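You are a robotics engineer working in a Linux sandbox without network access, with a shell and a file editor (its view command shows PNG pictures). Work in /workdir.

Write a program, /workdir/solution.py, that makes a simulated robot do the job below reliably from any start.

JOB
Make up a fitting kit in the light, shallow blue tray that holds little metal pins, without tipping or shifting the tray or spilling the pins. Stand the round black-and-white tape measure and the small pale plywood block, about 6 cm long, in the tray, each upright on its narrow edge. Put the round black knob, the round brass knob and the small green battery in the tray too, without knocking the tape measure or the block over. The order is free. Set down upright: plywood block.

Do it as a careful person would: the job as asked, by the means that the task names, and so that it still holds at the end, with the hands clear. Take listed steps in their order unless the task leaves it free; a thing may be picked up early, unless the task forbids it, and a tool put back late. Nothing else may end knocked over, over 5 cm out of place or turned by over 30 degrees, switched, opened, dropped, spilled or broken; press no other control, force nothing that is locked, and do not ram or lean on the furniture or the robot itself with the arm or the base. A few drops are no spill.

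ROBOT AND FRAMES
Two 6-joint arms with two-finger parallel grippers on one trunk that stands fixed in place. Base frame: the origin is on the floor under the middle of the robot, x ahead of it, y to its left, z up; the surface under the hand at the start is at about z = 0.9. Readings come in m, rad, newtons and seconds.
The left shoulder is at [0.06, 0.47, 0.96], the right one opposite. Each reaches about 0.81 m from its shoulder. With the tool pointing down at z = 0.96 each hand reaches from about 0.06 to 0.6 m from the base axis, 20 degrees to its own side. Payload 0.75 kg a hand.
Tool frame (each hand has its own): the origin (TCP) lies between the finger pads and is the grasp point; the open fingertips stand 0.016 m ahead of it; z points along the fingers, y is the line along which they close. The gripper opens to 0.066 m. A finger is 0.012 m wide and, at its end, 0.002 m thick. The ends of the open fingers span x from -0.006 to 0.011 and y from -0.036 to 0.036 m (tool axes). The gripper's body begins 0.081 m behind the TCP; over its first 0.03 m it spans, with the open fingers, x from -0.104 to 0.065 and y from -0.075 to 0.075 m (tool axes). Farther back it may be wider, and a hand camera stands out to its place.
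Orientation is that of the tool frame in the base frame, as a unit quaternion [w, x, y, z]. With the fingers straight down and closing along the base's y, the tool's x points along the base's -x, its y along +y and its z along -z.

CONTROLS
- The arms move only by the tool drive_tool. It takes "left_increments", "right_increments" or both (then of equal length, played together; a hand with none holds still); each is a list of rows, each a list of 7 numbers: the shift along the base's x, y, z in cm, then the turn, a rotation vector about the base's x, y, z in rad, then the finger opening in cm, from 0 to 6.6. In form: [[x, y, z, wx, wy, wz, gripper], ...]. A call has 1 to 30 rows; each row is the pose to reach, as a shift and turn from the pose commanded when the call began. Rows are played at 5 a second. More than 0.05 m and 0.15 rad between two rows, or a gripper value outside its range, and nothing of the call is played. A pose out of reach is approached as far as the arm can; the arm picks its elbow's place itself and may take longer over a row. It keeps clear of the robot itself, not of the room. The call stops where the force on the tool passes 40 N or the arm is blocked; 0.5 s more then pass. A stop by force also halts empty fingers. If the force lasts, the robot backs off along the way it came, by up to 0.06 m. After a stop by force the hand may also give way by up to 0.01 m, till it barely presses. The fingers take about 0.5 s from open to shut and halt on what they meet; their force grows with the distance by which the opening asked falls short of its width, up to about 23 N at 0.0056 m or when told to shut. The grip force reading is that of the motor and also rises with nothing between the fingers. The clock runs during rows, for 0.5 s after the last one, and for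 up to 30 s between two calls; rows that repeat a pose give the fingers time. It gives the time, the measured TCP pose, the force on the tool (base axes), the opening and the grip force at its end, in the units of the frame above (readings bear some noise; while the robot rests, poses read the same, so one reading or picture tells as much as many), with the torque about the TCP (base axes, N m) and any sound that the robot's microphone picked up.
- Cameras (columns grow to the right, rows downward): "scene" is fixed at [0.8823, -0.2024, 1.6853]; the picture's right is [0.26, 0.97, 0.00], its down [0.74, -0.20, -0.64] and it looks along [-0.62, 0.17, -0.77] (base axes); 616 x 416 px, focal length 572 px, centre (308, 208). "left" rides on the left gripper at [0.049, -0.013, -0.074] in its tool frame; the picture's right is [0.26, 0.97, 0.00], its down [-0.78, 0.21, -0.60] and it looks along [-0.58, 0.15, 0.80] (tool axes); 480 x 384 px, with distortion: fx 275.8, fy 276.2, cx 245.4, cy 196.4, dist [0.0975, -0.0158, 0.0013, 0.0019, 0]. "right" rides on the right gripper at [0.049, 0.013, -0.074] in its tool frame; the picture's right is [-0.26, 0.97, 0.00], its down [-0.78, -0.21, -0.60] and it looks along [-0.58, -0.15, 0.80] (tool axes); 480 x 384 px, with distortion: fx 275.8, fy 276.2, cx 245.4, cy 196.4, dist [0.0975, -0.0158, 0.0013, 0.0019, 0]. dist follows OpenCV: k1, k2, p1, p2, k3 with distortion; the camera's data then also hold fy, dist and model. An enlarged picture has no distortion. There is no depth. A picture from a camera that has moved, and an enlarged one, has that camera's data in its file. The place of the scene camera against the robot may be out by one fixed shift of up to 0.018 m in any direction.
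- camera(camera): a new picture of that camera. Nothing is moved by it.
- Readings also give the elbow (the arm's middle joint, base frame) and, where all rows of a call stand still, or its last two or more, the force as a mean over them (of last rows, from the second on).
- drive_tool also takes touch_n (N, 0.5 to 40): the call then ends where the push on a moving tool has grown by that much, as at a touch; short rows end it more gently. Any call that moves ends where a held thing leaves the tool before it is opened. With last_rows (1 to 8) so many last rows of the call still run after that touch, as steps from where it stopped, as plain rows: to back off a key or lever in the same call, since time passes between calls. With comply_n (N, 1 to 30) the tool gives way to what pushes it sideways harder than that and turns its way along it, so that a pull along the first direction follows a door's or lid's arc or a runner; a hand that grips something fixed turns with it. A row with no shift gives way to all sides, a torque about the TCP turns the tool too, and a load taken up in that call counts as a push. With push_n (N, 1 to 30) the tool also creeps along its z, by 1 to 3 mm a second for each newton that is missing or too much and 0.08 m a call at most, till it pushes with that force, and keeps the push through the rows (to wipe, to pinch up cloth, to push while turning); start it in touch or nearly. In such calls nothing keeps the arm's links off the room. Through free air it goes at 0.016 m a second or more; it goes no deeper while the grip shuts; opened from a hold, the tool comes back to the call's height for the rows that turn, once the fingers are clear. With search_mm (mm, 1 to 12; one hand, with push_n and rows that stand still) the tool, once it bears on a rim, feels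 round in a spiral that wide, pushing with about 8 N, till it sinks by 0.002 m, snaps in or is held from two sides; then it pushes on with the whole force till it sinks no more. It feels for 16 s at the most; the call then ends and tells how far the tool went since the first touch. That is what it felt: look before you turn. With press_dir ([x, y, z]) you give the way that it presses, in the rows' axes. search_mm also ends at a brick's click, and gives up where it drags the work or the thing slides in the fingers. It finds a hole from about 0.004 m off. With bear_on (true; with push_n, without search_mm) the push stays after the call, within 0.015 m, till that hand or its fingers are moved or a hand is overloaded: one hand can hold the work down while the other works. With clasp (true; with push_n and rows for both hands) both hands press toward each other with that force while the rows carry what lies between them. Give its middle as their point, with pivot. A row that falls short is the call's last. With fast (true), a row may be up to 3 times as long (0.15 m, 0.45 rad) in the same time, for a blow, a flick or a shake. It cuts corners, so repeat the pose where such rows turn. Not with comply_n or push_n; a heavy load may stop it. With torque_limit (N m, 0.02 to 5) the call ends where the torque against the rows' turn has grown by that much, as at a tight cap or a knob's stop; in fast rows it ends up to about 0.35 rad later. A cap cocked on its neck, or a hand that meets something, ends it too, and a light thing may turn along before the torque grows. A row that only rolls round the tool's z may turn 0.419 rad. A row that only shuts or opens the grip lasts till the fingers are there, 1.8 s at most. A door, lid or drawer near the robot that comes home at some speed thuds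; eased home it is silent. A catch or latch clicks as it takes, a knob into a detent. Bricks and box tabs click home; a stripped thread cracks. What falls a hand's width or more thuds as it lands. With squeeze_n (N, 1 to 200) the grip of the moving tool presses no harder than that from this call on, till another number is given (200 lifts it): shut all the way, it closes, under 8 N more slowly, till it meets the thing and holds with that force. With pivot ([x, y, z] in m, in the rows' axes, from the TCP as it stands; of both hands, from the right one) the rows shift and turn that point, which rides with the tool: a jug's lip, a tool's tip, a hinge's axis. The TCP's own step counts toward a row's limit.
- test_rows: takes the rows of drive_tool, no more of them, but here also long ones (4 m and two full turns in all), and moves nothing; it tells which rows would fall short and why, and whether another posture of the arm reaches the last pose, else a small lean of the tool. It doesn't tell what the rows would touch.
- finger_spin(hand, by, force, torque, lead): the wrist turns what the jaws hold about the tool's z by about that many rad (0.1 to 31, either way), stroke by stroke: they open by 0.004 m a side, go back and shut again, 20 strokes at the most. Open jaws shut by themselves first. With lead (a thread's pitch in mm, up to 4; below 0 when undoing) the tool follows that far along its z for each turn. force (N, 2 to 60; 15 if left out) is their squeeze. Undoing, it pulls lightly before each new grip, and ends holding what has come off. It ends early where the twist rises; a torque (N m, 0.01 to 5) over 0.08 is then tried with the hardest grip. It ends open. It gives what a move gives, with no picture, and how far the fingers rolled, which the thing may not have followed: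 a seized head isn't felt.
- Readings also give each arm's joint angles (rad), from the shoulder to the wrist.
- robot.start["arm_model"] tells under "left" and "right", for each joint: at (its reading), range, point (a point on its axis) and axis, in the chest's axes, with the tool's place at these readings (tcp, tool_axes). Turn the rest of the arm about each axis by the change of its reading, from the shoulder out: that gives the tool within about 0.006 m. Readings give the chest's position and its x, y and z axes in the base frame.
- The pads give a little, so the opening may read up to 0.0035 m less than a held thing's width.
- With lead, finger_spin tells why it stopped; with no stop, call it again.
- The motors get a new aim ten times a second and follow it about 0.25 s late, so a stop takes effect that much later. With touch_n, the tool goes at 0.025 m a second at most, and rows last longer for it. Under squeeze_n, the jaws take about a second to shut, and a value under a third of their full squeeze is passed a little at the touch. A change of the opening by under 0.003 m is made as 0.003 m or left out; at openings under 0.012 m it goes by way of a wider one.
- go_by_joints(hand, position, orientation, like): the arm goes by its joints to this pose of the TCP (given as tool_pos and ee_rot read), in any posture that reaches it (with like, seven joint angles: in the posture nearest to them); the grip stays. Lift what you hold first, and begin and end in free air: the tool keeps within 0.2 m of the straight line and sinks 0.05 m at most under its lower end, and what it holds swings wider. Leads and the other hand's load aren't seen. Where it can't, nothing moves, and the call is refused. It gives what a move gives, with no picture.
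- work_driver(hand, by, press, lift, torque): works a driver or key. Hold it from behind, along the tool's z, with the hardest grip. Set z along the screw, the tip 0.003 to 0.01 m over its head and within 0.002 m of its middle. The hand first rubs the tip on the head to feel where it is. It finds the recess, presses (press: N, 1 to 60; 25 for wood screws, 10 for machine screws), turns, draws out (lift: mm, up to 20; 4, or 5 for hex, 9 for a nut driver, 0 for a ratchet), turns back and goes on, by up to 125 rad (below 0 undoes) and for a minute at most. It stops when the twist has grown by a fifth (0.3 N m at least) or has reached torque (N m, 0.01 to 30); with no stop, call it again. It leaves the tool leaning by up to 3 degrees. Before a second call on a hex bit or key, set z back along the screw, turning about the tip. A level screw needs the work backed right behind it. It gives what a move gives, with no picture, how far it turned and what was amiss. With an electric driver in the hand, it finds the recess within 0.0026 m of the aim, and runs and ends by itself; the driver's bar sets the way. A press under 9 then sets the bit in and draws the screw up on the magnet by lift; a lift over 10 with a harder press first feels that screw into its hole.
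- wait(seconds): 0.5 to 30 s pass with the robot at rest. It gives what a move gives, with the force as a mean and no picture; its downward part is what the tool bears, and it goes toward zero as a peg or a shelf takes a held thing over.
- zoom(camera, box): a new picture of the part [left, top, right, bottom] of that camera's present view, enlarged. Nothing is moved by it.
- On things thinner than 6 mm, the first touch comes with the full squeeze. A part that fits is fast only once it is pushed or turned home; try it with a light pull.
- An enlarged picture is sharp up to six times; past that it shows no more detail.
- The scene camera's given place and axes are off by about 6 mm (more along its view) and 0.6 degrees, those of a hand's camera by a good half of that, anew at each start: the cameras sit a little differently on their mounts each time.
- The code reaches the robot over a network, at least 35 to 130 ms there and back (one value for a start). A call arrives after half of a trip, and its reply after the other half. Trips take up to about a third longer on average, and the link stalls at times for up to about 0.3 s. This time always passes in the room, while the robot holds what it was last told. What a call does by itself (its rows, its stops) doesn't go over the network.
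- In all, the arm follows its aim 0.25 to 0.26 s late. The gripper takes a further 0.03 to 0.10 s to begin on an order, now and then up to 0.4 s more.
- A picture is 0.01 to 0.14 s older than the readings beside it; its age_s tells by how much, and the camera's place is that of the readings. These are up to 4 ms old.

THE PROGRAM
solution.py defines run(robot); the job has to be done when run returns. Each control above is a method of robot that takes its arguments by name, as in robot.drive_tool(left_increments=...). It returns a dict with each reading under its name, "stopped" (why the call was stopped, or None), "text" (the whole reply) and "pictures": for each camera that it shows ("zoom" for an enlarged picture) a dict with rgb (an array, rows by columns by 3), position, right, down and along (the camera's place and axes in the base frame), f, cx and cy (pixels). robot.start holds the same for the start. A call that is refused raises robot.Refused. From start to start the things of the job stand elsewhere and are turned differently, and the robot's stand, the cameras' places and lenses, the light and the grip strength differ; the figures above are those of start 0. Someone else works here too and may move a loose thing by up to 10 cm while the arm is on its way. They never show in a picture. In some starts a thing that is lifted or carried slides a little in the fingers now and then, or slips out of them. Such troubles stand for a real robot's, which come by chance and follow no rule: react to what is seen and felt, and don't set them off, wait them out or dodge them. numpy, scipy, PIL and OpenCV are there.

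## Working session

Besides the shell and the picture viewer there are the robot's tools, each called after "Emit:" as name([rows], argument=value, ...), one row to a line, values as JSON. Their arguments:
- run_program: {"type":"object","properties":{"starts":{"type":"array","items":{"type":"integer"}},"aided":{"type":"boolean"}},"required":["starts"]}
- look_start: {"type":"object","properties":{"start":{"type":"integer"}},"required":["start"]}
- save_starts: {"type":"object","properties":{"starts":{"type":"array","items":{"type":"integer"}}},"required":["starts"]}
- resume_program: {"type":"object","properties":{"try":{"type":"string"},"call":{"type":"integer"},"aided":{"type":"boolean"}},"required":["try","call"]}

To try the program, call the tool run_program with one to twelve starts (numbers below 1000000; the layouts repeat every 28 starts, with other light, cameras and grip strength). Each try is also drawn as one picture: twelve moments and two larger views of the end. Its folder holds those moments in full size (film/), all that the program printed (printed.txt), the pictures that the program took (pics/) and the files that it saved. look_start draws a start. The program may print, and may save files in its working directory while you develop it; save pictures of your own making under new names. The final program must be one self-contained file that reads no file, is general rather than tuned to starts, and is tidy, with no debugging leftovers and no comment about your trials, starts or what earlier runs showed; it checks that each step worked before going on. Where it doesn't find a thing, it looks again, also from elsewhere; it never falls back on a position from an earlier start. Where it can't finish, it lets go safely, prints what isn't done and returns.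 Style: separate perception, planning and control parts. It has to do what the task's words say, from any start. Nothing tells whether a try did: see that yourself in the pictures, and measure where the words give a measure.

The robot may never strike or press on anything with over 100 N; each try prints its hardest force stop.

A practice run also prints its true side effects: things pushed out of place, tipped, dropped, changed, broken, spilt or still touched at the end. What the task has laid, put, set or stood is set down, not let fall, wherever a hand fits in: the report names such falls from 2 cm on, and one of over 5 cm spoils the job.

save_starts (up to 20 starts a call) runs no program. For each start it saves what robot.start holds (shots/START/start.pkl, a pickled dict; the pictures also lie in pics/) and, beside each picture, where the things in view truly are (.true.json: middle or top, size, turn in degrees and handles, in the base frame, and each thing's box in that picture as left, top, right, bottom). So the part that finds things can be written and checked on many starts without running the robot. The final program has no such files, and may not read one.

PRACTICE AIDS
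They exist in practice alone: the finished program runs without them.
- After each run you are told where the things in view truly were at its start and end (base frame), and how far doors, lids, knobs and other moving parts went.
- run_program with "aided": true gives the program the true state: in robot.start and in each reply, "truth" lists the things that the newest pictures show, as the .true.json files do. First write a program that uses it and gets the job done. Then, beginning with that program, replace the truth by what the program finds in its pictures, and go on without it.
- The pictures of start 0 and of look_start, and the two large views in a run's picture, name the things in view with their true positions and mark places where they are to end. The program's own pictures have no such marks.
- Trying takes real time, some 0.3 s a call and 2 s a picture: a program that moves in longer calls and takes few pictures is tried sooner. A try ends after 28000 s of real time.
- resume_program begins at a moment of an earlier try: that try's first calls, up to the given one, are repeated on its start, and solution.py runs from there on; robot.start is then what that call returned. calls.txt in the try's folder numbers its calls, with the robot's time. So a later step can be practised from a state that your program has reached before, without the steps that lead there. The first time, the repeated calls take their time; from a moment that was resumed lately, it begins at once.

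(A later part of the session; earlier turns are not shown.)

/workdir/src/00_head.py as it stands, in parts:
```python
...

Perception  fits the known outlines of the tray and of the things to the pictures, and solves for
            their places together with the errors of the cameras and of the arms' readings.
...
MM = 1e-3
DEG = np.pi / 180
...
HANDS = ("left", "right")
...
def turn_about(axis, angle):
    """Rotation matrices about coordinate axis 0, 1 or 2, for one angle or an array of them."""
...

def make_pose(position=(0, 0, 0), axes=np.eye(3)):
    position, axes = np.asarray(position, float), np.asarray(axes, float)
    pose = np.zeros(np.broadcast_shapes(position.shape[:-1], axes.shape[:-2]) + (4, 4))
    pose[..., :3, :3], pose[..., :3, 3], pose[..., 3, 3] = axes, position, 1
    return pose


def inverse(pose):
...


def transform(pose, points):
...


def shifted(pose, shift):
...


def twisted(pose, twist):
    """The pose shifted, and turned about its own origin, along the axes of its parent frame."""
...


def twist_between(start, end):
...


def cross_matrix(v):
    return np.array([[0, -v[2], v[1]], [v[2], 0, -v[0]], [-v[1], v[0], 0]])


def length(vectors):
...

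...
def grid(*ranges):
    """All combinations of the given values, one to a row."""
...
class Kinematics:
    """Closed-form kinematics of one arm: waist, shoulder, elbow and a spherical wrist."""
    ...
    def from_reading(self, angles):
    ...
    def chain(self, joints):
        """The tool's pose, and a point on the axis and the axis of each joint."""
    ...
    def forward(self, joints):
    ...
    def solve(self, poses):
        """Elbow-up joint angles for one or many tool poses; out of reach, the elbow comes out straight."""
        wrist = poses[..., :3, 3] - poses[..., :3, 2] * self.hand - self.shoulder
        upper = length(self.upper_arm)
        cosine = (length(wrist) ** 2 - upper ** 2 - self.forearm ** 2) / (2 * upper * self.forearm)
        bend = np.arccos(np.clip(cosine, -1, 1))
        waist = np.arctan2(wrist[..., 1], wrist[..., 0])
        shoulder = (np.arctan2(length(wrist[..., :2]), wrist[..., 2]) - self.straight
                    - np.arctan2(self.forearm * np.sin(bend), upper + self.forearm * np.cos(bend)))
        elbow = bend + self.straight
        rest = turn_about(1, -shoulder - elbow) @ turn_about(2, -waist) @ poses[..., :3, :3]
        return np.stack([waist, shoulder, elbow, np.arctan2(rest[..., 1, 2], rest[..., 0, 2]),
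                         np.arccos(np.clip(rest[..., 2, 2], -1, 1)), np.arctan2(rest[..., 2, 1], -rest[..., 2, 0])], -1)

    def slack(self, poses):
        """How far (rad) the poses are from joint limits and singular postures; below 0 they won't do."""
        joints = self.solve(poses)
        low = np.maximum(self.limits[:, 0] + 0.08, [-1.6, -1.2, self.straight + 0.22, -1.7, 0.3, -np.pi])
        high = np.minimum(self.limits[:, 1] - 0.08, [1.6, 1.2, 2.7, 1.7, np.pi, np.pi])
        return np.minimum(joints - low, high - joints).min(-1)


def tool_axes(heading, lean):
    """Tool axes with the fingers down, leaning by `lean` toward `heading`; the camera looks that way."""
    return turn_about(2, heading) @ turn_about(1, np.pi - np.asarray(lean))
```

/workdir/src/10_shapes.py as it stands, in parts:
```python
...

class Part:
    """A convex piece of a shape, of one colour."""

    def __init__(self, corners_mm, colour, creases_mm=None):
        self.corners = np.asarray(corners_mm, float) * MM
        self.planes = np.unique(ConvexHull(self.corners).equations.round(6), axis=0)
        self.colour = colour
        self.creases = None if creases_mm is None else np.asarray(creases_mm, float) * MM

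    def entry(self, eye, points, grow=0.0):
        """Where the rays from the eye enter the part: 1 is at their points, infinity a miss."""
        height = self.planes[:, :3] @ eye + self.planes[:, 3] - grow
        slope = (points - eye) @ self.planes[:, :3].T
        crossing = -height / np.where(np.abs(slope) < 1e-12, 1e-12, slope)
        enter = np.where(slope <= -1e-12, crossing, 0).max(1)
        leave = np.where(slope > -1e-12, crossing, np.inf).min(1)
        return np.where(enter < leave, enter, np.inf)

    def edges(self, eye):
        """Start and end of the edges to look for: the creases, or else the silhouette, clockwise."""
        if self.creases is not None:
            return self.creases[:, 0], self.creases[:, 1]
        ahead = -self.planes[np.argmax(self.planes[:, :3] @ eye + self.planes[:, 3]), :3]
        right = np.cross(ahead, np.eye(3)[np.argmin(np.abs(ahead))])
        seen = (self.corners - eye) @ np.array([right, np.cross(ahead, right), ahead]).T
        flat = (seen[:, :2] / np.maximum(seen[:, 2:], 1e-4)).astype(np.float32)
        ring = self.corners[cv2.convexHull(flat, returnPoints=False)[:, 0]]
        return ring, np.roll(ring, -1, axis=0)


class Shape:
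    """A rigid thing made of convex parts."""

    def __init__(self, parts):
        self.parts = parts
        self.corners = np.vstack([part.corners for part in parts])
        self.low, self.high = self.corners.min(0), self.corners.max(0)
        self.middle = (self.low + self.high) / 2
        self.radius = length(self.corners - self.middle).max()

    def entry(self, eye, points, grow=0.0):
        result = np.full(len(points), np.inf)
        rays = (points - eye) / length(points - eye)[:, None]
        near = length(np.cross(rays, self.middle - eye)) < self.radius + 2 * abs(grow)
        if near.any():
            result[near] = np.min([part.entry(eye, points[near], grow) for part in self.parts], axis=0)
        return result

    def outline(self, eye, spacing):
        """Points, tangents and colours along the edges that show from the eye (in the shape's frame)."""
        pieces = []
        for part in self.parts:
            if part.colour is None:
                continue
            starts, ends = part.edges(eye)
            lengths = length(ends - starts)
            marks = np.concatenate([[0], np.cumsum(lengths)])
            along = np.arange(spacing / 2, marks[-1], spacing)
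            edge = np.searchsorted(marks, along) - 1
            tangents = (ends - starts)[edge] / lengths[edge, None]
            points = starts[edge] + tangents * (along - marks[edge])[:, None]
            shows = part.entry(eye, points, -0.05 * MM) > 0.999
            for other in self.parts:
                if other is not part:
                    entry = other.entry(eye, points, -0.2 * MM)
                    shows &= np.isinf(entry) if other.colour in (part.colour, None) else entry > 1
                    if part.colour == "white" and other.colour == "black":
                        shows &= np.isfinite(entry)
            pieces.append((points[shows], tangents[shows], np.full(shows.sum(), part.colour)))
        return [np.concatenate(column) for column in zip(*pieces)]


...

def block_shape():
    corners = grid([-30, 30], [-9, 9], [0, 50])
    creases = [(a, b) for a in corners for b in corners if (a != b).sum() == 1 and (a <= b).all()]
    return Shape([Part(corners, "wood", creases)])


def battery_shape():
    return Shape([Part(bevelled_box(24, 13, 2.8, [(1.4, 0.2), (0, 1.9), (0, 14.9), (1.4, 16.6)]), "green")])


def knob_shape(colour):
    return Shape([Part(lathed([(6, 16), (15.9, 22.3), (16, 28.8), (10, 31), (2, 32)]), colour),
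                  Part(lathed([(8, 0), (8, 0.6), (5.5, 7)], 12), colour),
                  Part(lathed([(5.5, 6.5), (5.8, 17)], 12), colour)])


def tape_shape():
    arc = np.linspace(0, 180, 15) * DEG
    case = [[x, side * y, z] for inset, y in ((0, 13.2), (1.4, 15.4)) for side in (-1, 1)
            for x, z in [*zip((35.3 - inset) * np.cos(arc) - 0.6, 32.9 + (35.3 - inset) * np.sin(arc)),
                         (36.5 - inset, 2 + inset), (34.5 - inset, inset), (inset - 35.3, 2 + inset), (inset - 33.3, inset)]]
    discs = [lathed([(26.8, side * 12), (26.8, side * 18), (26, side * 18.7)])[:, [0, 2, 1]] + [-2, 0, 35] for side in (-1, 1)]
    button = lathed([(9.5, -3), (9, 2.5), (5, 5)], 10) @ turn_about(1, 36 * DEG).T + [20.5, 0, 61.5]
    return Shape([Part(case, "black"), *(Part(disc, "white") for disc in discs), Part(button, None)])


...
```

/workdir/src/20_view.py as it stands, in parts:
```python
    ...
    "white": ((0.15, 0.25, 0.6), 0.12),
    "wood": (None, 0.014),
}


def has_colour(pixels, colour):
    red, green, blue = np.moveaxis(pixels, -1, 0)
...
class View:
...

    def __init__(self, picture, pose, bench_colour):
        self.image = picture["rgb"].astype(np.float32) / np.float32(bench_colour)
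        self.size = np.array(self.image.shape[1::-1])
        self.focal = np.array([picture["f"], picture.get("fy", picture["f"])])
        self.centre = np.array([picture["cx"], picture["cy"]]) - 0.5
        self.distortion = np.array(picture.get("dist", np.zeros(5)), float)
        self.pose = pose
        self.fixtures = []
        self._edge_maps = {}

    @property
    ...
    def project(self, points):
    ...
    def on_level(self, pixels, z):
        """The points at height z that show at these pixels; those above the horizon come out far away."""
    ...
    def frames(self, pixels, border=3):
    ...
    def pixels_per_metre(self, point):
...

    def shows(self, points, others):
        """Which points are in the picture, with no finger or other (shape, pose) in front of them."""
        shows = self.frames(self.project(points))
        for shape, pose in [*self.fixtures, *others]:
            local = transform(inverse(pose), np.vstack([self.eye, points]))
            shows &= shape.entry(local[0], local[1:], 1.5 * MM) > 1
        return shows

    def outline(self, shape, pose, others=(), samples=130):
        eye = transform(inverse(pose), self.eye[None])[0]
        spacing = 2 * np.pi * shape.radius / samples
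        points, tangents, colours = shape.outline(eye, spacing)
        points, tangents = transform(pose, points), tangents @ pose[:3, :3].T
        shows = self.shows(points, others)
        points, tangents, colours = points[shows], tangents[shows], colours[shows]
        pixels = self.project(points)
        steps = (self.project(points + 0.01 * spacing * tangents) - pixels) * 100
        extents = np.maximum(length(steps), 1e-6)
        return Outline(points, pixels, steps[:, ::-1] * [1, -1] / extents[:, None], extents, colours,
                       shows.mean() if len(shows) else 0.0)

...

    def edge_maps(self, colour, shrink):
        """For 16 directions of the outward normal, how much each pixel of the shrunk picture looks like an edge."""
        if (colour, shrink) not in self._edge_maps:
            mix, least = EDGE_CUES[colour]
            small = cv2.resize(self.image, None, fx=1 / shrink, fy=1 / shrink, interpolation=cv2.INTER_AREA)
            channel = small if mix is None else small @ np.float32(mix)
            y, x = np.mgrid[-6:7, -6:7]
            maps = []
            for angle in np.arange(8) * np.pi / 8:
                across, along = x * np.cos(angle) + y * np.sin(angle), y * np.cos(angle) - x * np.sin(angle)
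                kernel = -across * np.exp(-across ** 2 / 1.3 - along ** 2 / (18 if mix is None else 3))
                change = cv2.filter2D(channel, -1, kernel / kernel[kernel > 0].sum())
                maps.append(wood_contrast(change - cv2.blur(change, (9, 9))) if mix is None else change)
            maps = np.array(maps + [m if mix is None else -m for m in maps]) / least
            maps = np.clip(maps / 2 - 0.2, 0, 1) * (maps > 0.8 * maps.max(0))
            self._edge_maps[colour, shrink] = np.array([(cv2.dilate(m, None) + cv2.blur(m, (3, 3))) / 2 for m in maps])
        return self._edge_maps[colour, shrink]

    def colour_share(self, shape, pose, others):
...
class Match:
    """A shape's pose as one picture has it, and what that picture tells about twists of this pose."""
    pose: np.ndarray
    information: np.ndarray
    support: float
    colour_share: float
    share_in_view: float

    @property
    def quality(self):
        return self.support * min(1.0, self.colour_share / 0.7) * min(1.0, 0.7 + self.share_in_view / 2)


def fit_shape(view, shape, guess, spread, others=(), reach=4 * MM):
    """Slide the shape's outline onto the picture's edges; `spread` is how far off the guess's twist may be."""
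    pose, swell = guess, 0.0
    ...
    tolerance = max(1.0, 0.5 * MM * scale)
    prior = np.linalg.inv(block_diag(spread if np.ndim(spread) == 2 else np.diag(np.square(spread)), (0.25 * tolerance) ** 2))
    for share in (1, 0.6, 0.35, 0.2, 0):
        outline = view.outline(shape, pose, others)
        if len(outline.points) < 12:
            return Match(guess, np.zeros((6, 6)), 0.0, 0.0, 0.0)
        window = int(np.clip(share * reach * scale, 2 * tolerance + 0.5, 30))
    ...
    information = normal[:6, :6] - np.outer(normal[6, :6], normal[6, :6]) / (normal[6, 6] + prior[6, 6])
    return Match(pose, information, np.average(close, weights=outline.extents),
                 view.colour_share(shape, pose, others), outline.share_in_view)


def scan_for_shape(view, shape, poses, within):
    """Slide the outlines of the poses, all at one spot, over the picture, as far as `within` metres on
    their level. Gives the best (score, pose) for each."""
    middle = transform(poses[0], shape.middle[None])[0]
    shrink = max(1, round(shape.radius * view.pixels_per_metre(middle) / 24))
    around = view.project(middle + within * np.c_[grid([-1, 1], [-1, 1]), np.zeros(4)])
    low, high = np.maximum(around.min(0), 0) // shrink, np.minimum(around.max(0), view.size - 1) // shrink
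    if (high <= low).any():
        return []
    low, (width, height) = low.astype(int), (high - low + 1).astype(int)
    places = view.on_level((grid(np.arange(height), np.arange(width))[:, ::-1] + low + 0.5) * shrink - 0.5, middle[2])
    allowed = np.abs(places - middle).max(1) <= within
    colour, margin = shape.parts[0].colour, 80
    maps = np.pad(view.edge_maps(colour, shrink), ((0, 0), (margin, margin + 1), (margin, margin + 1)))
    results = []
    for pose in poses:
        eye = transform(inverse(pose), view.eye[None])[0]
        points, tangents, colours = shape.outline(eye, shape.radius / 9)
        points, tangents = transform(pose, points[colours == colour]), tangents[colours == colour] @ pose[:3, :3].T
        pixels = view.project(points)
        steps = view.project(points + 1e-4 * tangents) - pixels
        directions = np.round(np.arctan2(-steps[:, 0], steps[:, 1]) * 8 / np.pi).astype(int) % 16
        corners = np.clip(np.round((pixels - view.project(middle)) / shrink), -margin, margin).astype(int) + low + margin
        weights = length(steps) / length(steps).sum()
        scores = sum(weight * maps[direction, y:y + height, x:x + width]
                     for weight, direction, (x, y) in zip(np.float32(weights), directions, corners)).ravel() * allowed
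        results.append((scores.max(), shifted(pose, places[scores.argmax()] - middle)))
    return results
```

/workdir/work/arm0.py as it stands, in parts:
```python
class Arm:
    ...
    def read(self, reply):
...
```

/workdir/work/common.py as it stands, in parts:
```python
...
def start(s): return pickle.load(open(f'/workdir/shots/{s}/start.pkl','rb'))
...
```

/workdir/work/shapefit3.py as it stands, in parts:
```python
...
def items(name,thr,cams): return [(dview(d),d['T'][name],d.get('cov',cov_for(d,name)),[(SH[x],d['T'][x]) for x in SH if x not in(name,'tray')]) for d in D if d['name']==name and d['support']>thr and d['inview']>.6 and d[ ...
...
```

View /workdir/work/a.png

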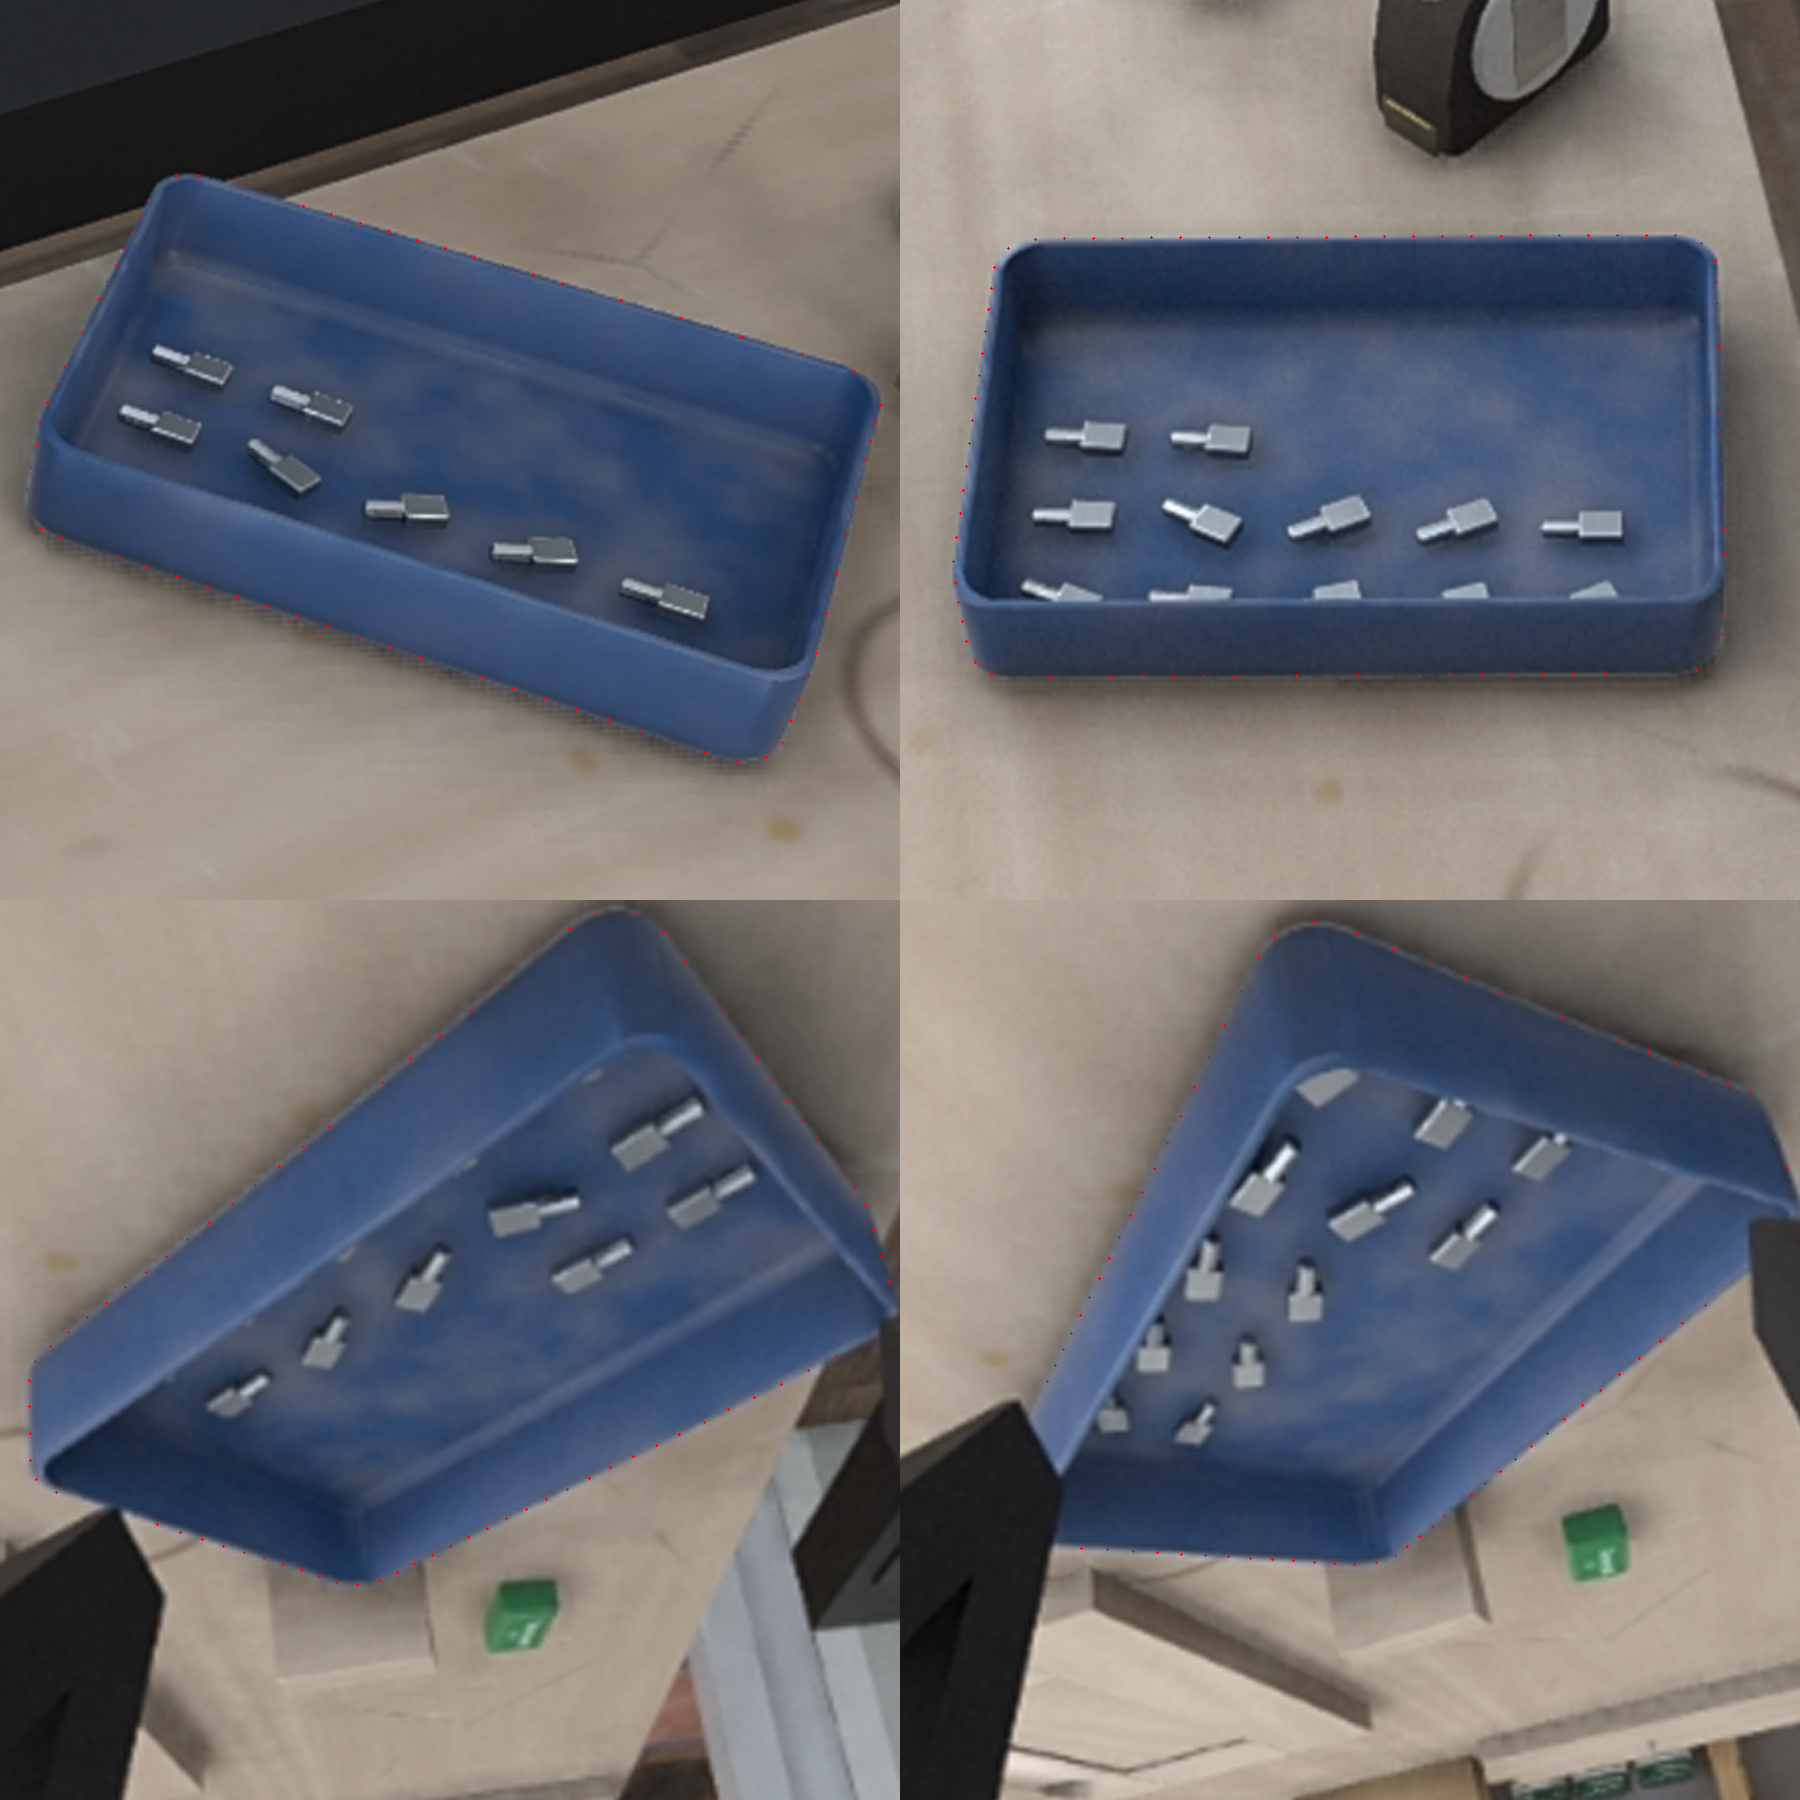

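```bash
cd /workdir/work; sed -i "s/if 'centre' in t and t\['name'\] not in NAMES/if 'centre' in t and 'size' in t and 'foot_top_z' in t and t['name'] not in NAMES/" t2.py; python t2.py
```

```text
face frame rail 8 xmin 0.36 y -0.82 -0.65 top 0.919
small drawer front 1 xmin 0.28 y 0.62 0.76 top 0.919
1
```

View /workdir/work/a.png

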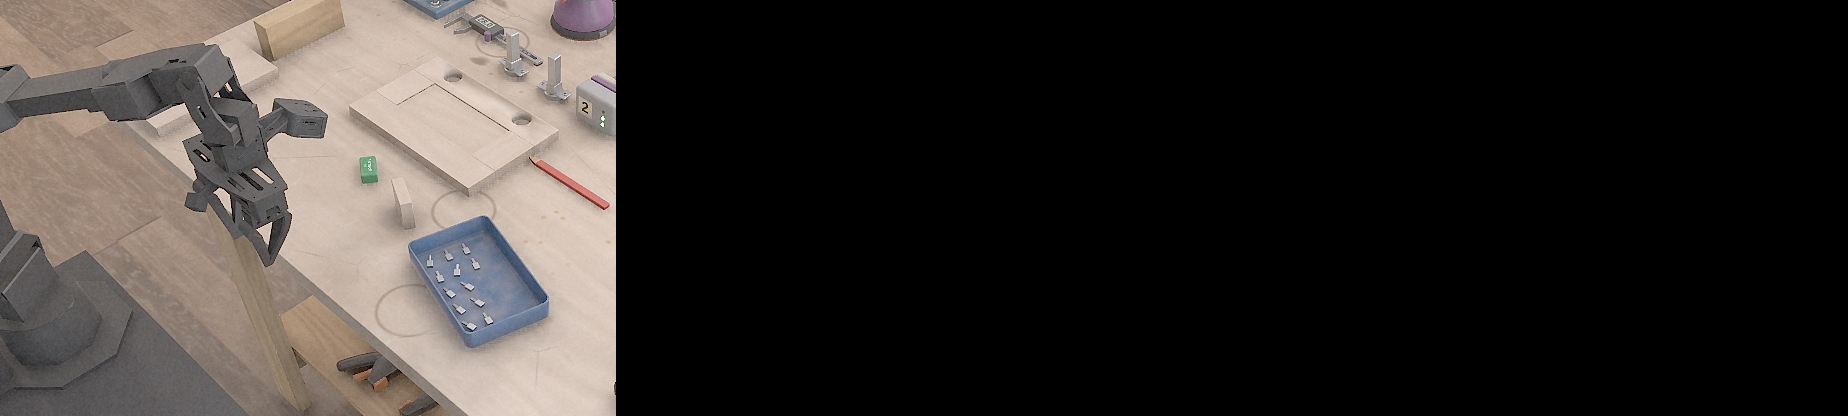

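```bash
cd /workdir/src; python - <<'E'
s=open('00_head.py').read()
a=s.index("    def slack(self, poses):"); b=s.index("def tool_axes")
s=s[:a]+'''    def slack(self, joints):
        """How far (rad) the joints are from their limits and from singular postures; below 0 they won't do."""
        low = np.maximum(self.limits[:, 0] + 0.08, [-1.6, -1.2, self.straight + 0.2, -1.7, 0.3, -np.pi])
        high = np.minimum(self.limits[:, 1] - 0.08, [1.6, 1.2, 2.7, 1.7, np.pi, np.pi])
        return np.minimum(joints - low, high - joints).min(-1)


'''+s[b:]
s=s.replace('''def cross_matrix(v):
    return np.array([[0, -v[2], v[1]], [v[2], 0, -v[0]], [-v[1], v[0], 0]])
''','''def lever(arm):
    """The matrix that carries a twist over to a point at the end of this lever arm."""
    matrix = np.eye(6)
    matrix[:3, 3:] = [[0, arm[2], -arm[1]], [-arm[2], 0, arm[0]], [arm[1], -arm[0], 0]]
    return matrix


def level_pose(position, yaw):
    return make_pose(position, turn_about(2, yaw))


def yaw_of(pose):
    """The turn about the vertical, read from the y axis, which stays level when a tool leans."""
    return np.arctan2(-pose[..., 0, 1], pose[..., 1, 1])


def tilt_of(pose):
    return np.arccos(np.clip(pose[2, 2], -1, 1))


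def bearing(vectors):
    return np.arctan2(vectors[..., 1], vectors[..., 0])
''')
s=s.replace("waist = np.arctan2(wrist[..., 1], wrist[..., 0])","waist = bearing(wrist)")
open('00_head.py','w').write(s)

s=open('10_shapes.py').read()
s=s.replace('''    def entry(self, eye, points, grow=0.0):
        """Where the rays''','''    def moved(self, pose):
        creases = None if self.creases is None else transform(pose, self.creases) / MM
        return Part(transform(pose, self.corners) / MM, self.colour, creases)

    def entry(self, eye, points, grow=0.0):
        """Where the rays''')
a=s.index("class Shape:"); b=s.index("    def entry(self, eye, points, grow=0.0):\n        result")
s=s[:a]+'''class Shape:
    """A rigid thing made of convex parts, in one of the stances in which it can rest."""

    def __init__(self, parts, hold_mm=(0, 0, 0), symmetry=2, upright=np.eye(4)):
        self.parts = parts
        self.colour = parts[0].colour
        self.hold = np.array(hold_mm) * MM  # where the pads belong
        self.symmetry = symmetry  # at how many turns about the vertical it looks the same
        self.upright = upright  # the frame of its upright stance within this one
        self.corners = np.vstack([part.corners for part in parts])
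        self.low, self.high = self.corners.min(0), self.corners.max(0)
        self.middle = (self.low + self.high) / 2
        self.radius = length(self.corners - self.middle).max()

    def tipped(self, axis, degrees, symmetry):
        axes = turn_about(axis, degrees * DEG)
        corners = self.corners @ axes.T
        pose = make_pose(-corners.min(0) - np.ptp(corners, axis=0) * [0.5, 0.5, 0], axes)
        return Shape([part.moved(pose) for part in self.parts], transform(pose, self.hold[None])[0] / MM, symmetry, pose)

    def flat_distance(self, points):
        """How far points (in its frame) are outside the shape as seen from above; inside it is negative."""
        rounding = self.high[0] if self.symmetry == ROUND else 1 * MM
        x, y = (np.abs(points[..., axis]) - (self.high[axis] - rounding) for axis in (0, 1))
        return np.hypot(np.maximum(x, 0), np.maximum(y, 0)) + np.minimum(np.maximum(x, y), 0) - rounding

    def ground_plan(self, below=np.inf):
        """Points on the ground that cover what there is of the shape under the given height."""
        corners = self.corners[self.corners[:, 2] < below]
        low, high = corners.min(0), corners.max(0)
        points = grid(*(np.linspace(low[axis], high[axis], 2 + int((high - low)[axis] / (9 * MM))) for axis in (0, 1)), [0.0])
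        if self.symmetry == ROUND:
            points *= np.abs(points).max(1, keepdims=True) / np.maximum(length(points)[:, None], 1e-9)
        return points

'''+s[b:]
s=s.replace('''class Part:
    """A convex''','''ROUND = 24
WALL = 3.5 * MM
RIM_HEIGHT = 35 * MM
FLOOR_HEIGHT = 3.2 * MM
PIN_HEIGHT = 5 * MM
TRAY_HALF = np.array([100, 65]) * MM


class Part:
    """A convex''')
s=s.replace('return Shape([Part(corners, "wood", creases)])','return Shape([Part(corners, "wood", creases)], (0, 0, 36))')
s=s.replace('(1.4, 16.6)]), "green")])','(1.4, 16.6)]), "green")], (0, 0, 8.4))')
s=s.replace('(5.8, 17)], 12), colour)])','(5.8, 17)], 12), colour)], (0, 0, 25.5), ROUND)')
s=s.replace('Part(button, None)])','Part(button, None)], (-1, 0, 44), 1)')
s=s.replace('''def block_shape():''','''def tray_walls():
    x, y = TRAY_HALF / MM
    return Shape([Part(grid(xs, ys, [0, RIM_HEIGHT / MM]), "blue") for side in (-1, 1)
                  for xs, ys in (([-x, x], side * np.array([y - 3, y])), (side * np.array([x - 3, x]), [-y, y]))])


def block_shape():''')
s+='''

def hand_body(hand):
    """The finger rail, the wrist, the hand camera and the housing opposite it, in the tool's frame."""
    camera_y = -14 if hand == "left" else 14
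    boxes = [([-35, 35], [-75, 75], [-111, -81]), ([-35, 35], [-35, 35], [-230, -81]),
             ([36, 67], [camera_y - 16, camera_y + 16], [-111, -70]), ([-104, -35], [-25, 25], [-135, -86])]
    return Shape([Part(grid(*box), "black") for box in boxes])


def arm_links(shoulder, elbow, wrist):
    """A generous hull of the upper arm and of the forearm, in the base frame."""
    cube = grid(*[[-32, 32]] * 3)
    return Shape([Part(np.vstack([start / MM + cube, end / MM + cube]), "black") for start, end in ((shoulder, elbow), (elbow, wrist))])


@dataclass(eq=False)
class Thing:
    """Something to be found: its stances, the upright one first, and in which of them it stays where."""
    name: str
    stances: list
    must_stand: bool = False
    shape: Shape = None
    stay: "Stay" = None

    @property
    def pose(self):
        return self.stay.pose

    @property
    def middle(self):
        return transform(self.pose, self.shape.middle[None])[0]

    @property
    def stands(self):
        return self.shape is self.stances[0] and tilt_of(self.pose) < 8 * DEG


def kit_things():
    tape, block, battery = tape_shape(), block_shape(), battery_shape()
    knobs = {colour: knob_shape(colour) for colour in ("brass", "black")}
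    return [Thing("tape measure", [tape, tape.tipped(0, 90, 1), tape.tipped(0, -90, 1), tape.tipped(1, -90, 1)], True),
            Thing("plywood block", [block, block.tipped(0, 90, 2), block.tipped(1, 90, 2)], True),
            Thing("battery", [battery, battery.tipped(0, 90, 2), battery.tipped(1, 90, 2)]),
            *(Thing(f"{colour} knob", [knob, knob.tipped(1, 110, 1), knob.tipped(1, 180, ROUND)]) for colour, knob in knobs.items())]
'''
open('10_shapes.py','w').write(s)

s=open('20_view.py').read()
s=s.replace('''    def __init__(self, picture, pose, bench_colour):
''','''    def __init__(self, picture, bench_colour, pose, source=None, fixtures=()):
''').replace('''        self.pose = pose
        self.fixtures = []
''','''        self.pose = pose
        self.source = source  # the camera's name and its arm's joint readings
        self.fixtures = fixtures  # (shape, pose) of the robot's own parts
''')
s=s.replace('''    def shows(self, points, others):
        """Which points are in the picture, with no finger or other (shape, pose) in front of them."""
        shows = self.frames(self.project(points))
        for shape, pose in [*self.fixtures, *others]:
            local = transform(inverse(pose), np.vstack([self.eye, points]))
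            shows &= shape.entry(local[0], local[1:], 1.5 * MM) > 1
''','''    def shows(self, points, others, colour=None):
        """Which points are in the picture, with no other (shape, pose) in front, and none of that colour behind."""
        shows = self.frames(self.project(points))
        for shape, pose in [*self.fixtures, *others]:
            local = transform(inverse(pose), np.vstack([self.eye, points]))
            entry = shape.entry(local[0], local[1:], 1.5 * MM)
            shows &= np.isinf(entry) if shape.colour == colour else entry > 1
''')
s=s.replace("shows = self.shows(points, others)\n        points, tangents, colours = points[shows]","shows = self.shows(points, others, shape.colour)\n        points, tangents, colours = points[shows]")
a=s.index("def scan_for_shape")
s=s[:a]+'''def scan_for_shape(view, shape, poses, within):
    """Slide the outlines of the poses, all at one spot, over the picture, as far as `within` metres on
    their level. Gives the best (score, shape, pose) for each."""
    middle = transform(poses[0], shape.middle[None])[0]
    shrink = max(1, round(shape.radius * view.pixels_per_metre(middle) / 24))
    around = view.project(middle + within * np.c_[grid([-1, 1], [-1, 1]), np.zeros(4)])
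    low, high = np.maximum(around.min(0), 0) // shrink, np.minimum(around.max(0), view.size - 1) // shrink
    if (high <= low).any() or (middle - view.eye) @ view.pose[:3, 2] < 2 * shape.radius:
        return []
    (left, top), (width, height) = low.astype(int), (high - low + 1).astype(int)
    maps, coloured = view.search_maps(shape.colour, shrink)
    allowed = coloured[top + MAP_MARGIN:, left + MAP_MARGIN:][:height, :width].ravel()
    if not allowed.any():
        return []
    places = view.on_level((grid(np.arange(height), np.arange(width))[:, ::-1] + low + 0.5) * shrink - 0.5, middle[2])
    allowed = allowed & (np.abs(places - middle).max(1) <= within)
    results = []
    for pose in poses:
        eye = transform(inverse(pose), view.eye[None])[0]
        points, tangents, colours = shape.outline(eye, shape.radius / 9)
        points, tangents = transform(pose, points[colours == shape.colour]), tangents[colours == shape.colour] @ pose[:3, :3].T
        pixels = view.project(points)
        steps = view.project(points + 1e-4 * tangents) - pixels
        directions = np.round(np.arctan2(-steps[:, 0], steps[:, 1]) * 8 / np.pi).astype(int) % 16
        corners = np.clip(np.round((pixels - view.project(middle)) / shrink), -MAP_MARGIN, MAP_MARGIN) + low + MAP_MARGIN
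        weights = np.float32(length(steps) / length(steps).sum())
        scores = sum(weight * maps[direction, y:y + height, x:x + width]
                     for weight, direction, (x, y) in zip(weights, directions, corners.astype(int))).ravel() * allowed
        results.append((scores.max(), shape, shifted(pose, places[scores.argmax()] - middle)))
    return results


def search_for_shape(view, stances, centre, span, others):
    """The likeliest matches, best first, for a thing that rests within `span` of the centre, turned any way."""
    cells = int(np.ceil(span / (0.075 * length(centre - view.eye) + 5 * MM)))
    offsets = (2 * np.arange(cells) + 1 - cells) * span / cells
    matches = []
    for shape in stances:
        yaws = [0.0] if shape.symmetry == ROUND else np.arange(0, 360 / shape.symmetry, 10) * DEG
        hits = [hit for spot in centre + grid(offsets, offsets, [0.0])
                for hit in scan_for_shape(view, shape, level_pose(spot, yaws), 1.1 * span / cells)]
        tried = []
        for score, _, pose in sorted(hits, key=lambda hit: -hit[0]):
            if score < 0.2 or len(tried) == 6:
                break
            if all(length(twist_between(pose, other) * [100, 100, 100, 4, 4, 4]) > 1 for other in tried):
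                tried.append(pose)
                matches.append(fit_shape(view, shape, pose, FOUND_DOUBT, others, 6 * MM))
    return sorted(matches, key=lambda match: -match.quality)
'''
s=s.replace('''    def edge_maps(self, colour, shrink):
        """For 16 directions of the outward normal, how much each pixel of the shrunk picture looks like an edge."""
        if (colour, shrink) not in self._edge_maps:''','''    def search_maps(self, colour, shrink):
        """For 16 directions of the outward normal, how much each pixel of the shrunk picture looks like an
        edge of that colour; and which pixels have enough of the colour around them."""
        if (colour, shrink) not in self._maps:''')
s=s.replace('''            self._edge_maps[colour, shrink] = np.array([(cv2.dilate(m, None) + cv2.blur(m, (3, 3))) / 2 for m in maps])
        return self._edge_maps[colour, shrink]
''','''            margin = (MAP_MARGIN, MAP_MARGIN + 1)
            self._maps[colour, shrink] = (
                np.array([np.pad((cv2.dilate(m, None) + cv2.blur(m, (3, 3))) / 2, margin) for m in maps]),
                np.pad(cv2.blur(np.float32(has_colour(small, colour)), (25, 25)) > 0.1, margin))
        return self._maps[colour, shrink]
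''').replace("self._edge_maps = {}","self._maps = {}")
s=s.replace('''    "wood": (None, 0.014),
}
''','''    "wood": (None, 0.014),
}
MAP_MARGIN = 50
FOUND_DOUBT = np.diag(np.square([8 * MM, 8 * MM, 4 * MM, 2 * DEG, 2 * DEG, 10 * DEG]))
''')
s=s.replace('''    pose: np.ndarray
    information: np.ndarray
    support''','''    shape: Shape
    pose: np.ndarray
    information: np.ndarray
    support''').replace("return Match(guess,","return Match(shape, guess,").replace("return Match(pose,","return Match(shape, pose,")
s=s.replace("def fit_shape(view, shape, guess, spread, others=(), reach=4 * MM):\n    \"\"\"Slide the shape's outline onto the picture's edges; `spread` is how far off the guess's twist may be.\"\"\"","def fit_shape(view, shape, guess, doubt, others, reach):\n    \"\"\"Slide the shape's outline onto edges within `reach` of it; `doubt` is the covariance of the guess's twist.\"\"\"")
s=s.replace("block_diag(spread if np.ndim(spread) == 2 else np.diag(np.square(spread)), ","block_diag(doubt, ")
open('20_view.py','w').write(s)
E
cat > 30_survey.py <<'E'


# ======================================================================================
# Perception, part 2: one least-squares estimate from all sightings.
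# The unknowns are the things' poses, the scene camera's error and, for each arm, the
# offsets of its joint readings, a shift of its base and a twist of its tool.
# ======================================================================================

@dataclass(eq=False)
class Stay:
    """A thing's pose for as long as nothing moves it, and what was expected of it beforehand."""
    pose: np.ndarray
    expected: np.ndarray
    spread: np.ndarray


@dataclass(eq=False)
class Sighting:
    source: tuple
    stay: Stay
    in_camera: np.ndarray
    weight: np.ndarray


def camera_pose_of(picture):
    axes = np.c_[picture["right"], picture["down"], picture["along"]]
    return make_pose(picture["position"], Rotation.from_matrix(axes).as_matrix())


def match_doubt(view, match):
    """The covariance of a match's twist, with an allowance for outlines that are slightly off."""
    ray, share = match.pose[:3, 3] - view.eye, 0.4 * MM / match.shape.radius
    allowance = block_diag(np.outer(ray, ray) * share ** 2 + np.eye(3) * (0.4 * MM) ** 2, np.eye(3) * share ** 2)
    return np.linalg.inv(match.information + np.eye(6)) + allowance


class Survey:
    SCENE_SPREAD = [9, 9, 9, 7, 7, 7]  # mm and mrad
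    ARM_SPREAD = [20, 9, 12, 60, 35, 48, 5, 5, 4, 1, 1, 2, 4, 4, 1]
    SLOTS = {"scene": slice(0, 6), "left": slice(6, 21), "right": slice(21, 36)}

    def __init__(self, start):
        self.kinematics = {hand: Kinematics(start, hand) for hand in HANDS}
        self.scene_pose = camera_pose_of(start["pictures"]["scene"])
        self.errors = np.zeros(36)
        self.prior = np.diag((np.array(self.SCENE_SPREAD + 2 * self.ARM_SPREAD) * 1e-3) ** -2)
        self.mounts = {}
        for hand, kinematics in self.kinematics.items():
            tool = kinematics.forward(kinematics.from_reading(start[f"{hand}_joint angles"]))
            self.mounts[hand] = inverse(tool) @ camera_pose_of(start["pictures"][hand])
            working = make_pose(kinematics.shoulder * [1, 0.4, 1] + [0.35, 0, 0.05], tool_axes(0, 0))
            tip = self.slopes((hand, kinematics.solve(working)), working[:3, 3])[:3]
            self.prior += tip.T @ tip / (5 * MM) ** 2  # the errors turn the hand much more than they shift its tip
        self.stays, self.sightings = [], []
        self.covariance = np.linalg.inv(self.prior)

    def tool_pose(self, hand, joints):
        """Where the tool truly is at these joint readings."""
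        error = self.errors[self.SLOTS[hand]]
        return shifted(self.kinematics[hand].forward(joints + error[:6]), error[6:9]) @ twisted(np.eye(4), error[9:])

    def joints_for(self, hand, poses):
        """The joint readings at which the tool truly is at these poses."""
        error = self.errors[self.SLOTS[hand]]
        return self.kinematics[hand].solve(shifted(poses @ inverse(twisted(np.eye(4), error[9:])), -error[6:9])) - error[:6]

    def slack(self, hand, poses):
        return self.kinematics[hand].slack(self.joints_for(hand, poses))

    def camera_pose(self, source):
        camera, joints = source
        if camera == "scene":
            return twisted(self.scene_pose, self.errors[:6])
        return self.tool_pose(camera, joints) @ self.mounts[camera]

    def slopes(self, source, point):
        """How each error twists something at the point that is fixed to this camera."""
        camera, joints = source
        slopes = np.zeros((6, len(self.errors)))
        if camera == "scene":
            slopes[:, :6] = lever(point - self.scene_pose[:3, 3])
        else:
            tool, points, axes = self.kinematics[camera].chain(joints + self.errors[self.SLOTS[camera]][:6])
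            slopes[:, self.SLOTS[camera]] = np.c_[np.c_[np.cross(axes, point - points), axes].T, np.eye(6, 3),
                                                  lever(point - tool[:3, 3]) @ np.kron(np.eye(2), tool[:3, :3])]
        return slopes

    def misfit_slopes(self, source, stay):
        own = np.zeros((6, 6 * len(self.stays)))
        own[:, 6 * self.stays.index(stay):][:, :6] = -np.eye(6)
        return np.c_[self.slopes(source, stay.pose[:3, 3]), own]

    def doubt(self, source, stay):
        """The covariance of the twist by which the stay may seem off to this camera."""
        slopes = self.misfit_slopes(source, stay)
        return slopes @ self.covariance @ slopes.T

    def begin_stay(self, pose, spread):
        self.stays.append(Stay(pose, pose, np.array(spread)))
        self.covariance = block_diag(self.covariance, np.diag(np.square(spread)))
        return self.stays[-1]

    def add(self, view, stay, match):
        """Take in a match, in place of any that the same picture gave before."""
        self.sightings = [old for old in self.sightings if old.source is not view.source or old.stay is not stay]
        self.sightings.append(Sighting(view.source, stay, inverse(view.pose) @ match.pose, np.linalg.inv(match_doubt(view, match))))
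        for attempt in range(8):
            if self.improve(trusted=self.sightings[-1] if attempt < 2 else None) < 1e-4 and attempt > 1:
                break
        view.pose = self.camera_pose(view.source)

    def improve(self, trusted):
        """One Gauss-Newton step in which sightings that fit badly, but for the trusted one, count less."""
        normal = block_diag(self.prior, *(np.diag(stay.spread ** -2.0) for stay in self.stays))
        gradient = normal @ np.concatenate([self.errors, *(twist_between(stay.expected, stay.pose) for stay in self.stays)])
        for sighting in self.sightings:
            misfit = twist_between(sighting.stay.pose, self.camera_pose(sighting.source) @ sighting.in_camera)
            weight = sighting.weight / (1 if sighting is trusted else 1 + (misfit @ sighting.weight @ misfit / 20) ** 1.5)
            slopes = self.misfit_slopes(sighting.source, sighting.stay)
            used = np.flatnonzero(slopes.any(0))
            normal[np.ix_(used, used)] += slopes[:, used].T @ weight @ slopes[:, used]
            gradient += slopes.T @ weight @ misfit
        self.covariance = np.linalg.inv(normal)
        step = -self.covariance @ gradient
        self.errors += step[:len(self.errors)]
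        for stay, twist in zip(self.stays, step[len(self.errors):].reshape(-1, 6)):
            stay.pose = twisted(stay.pose, twist)
        return np.abs(step).max()
E
```

```text
(no output)
```

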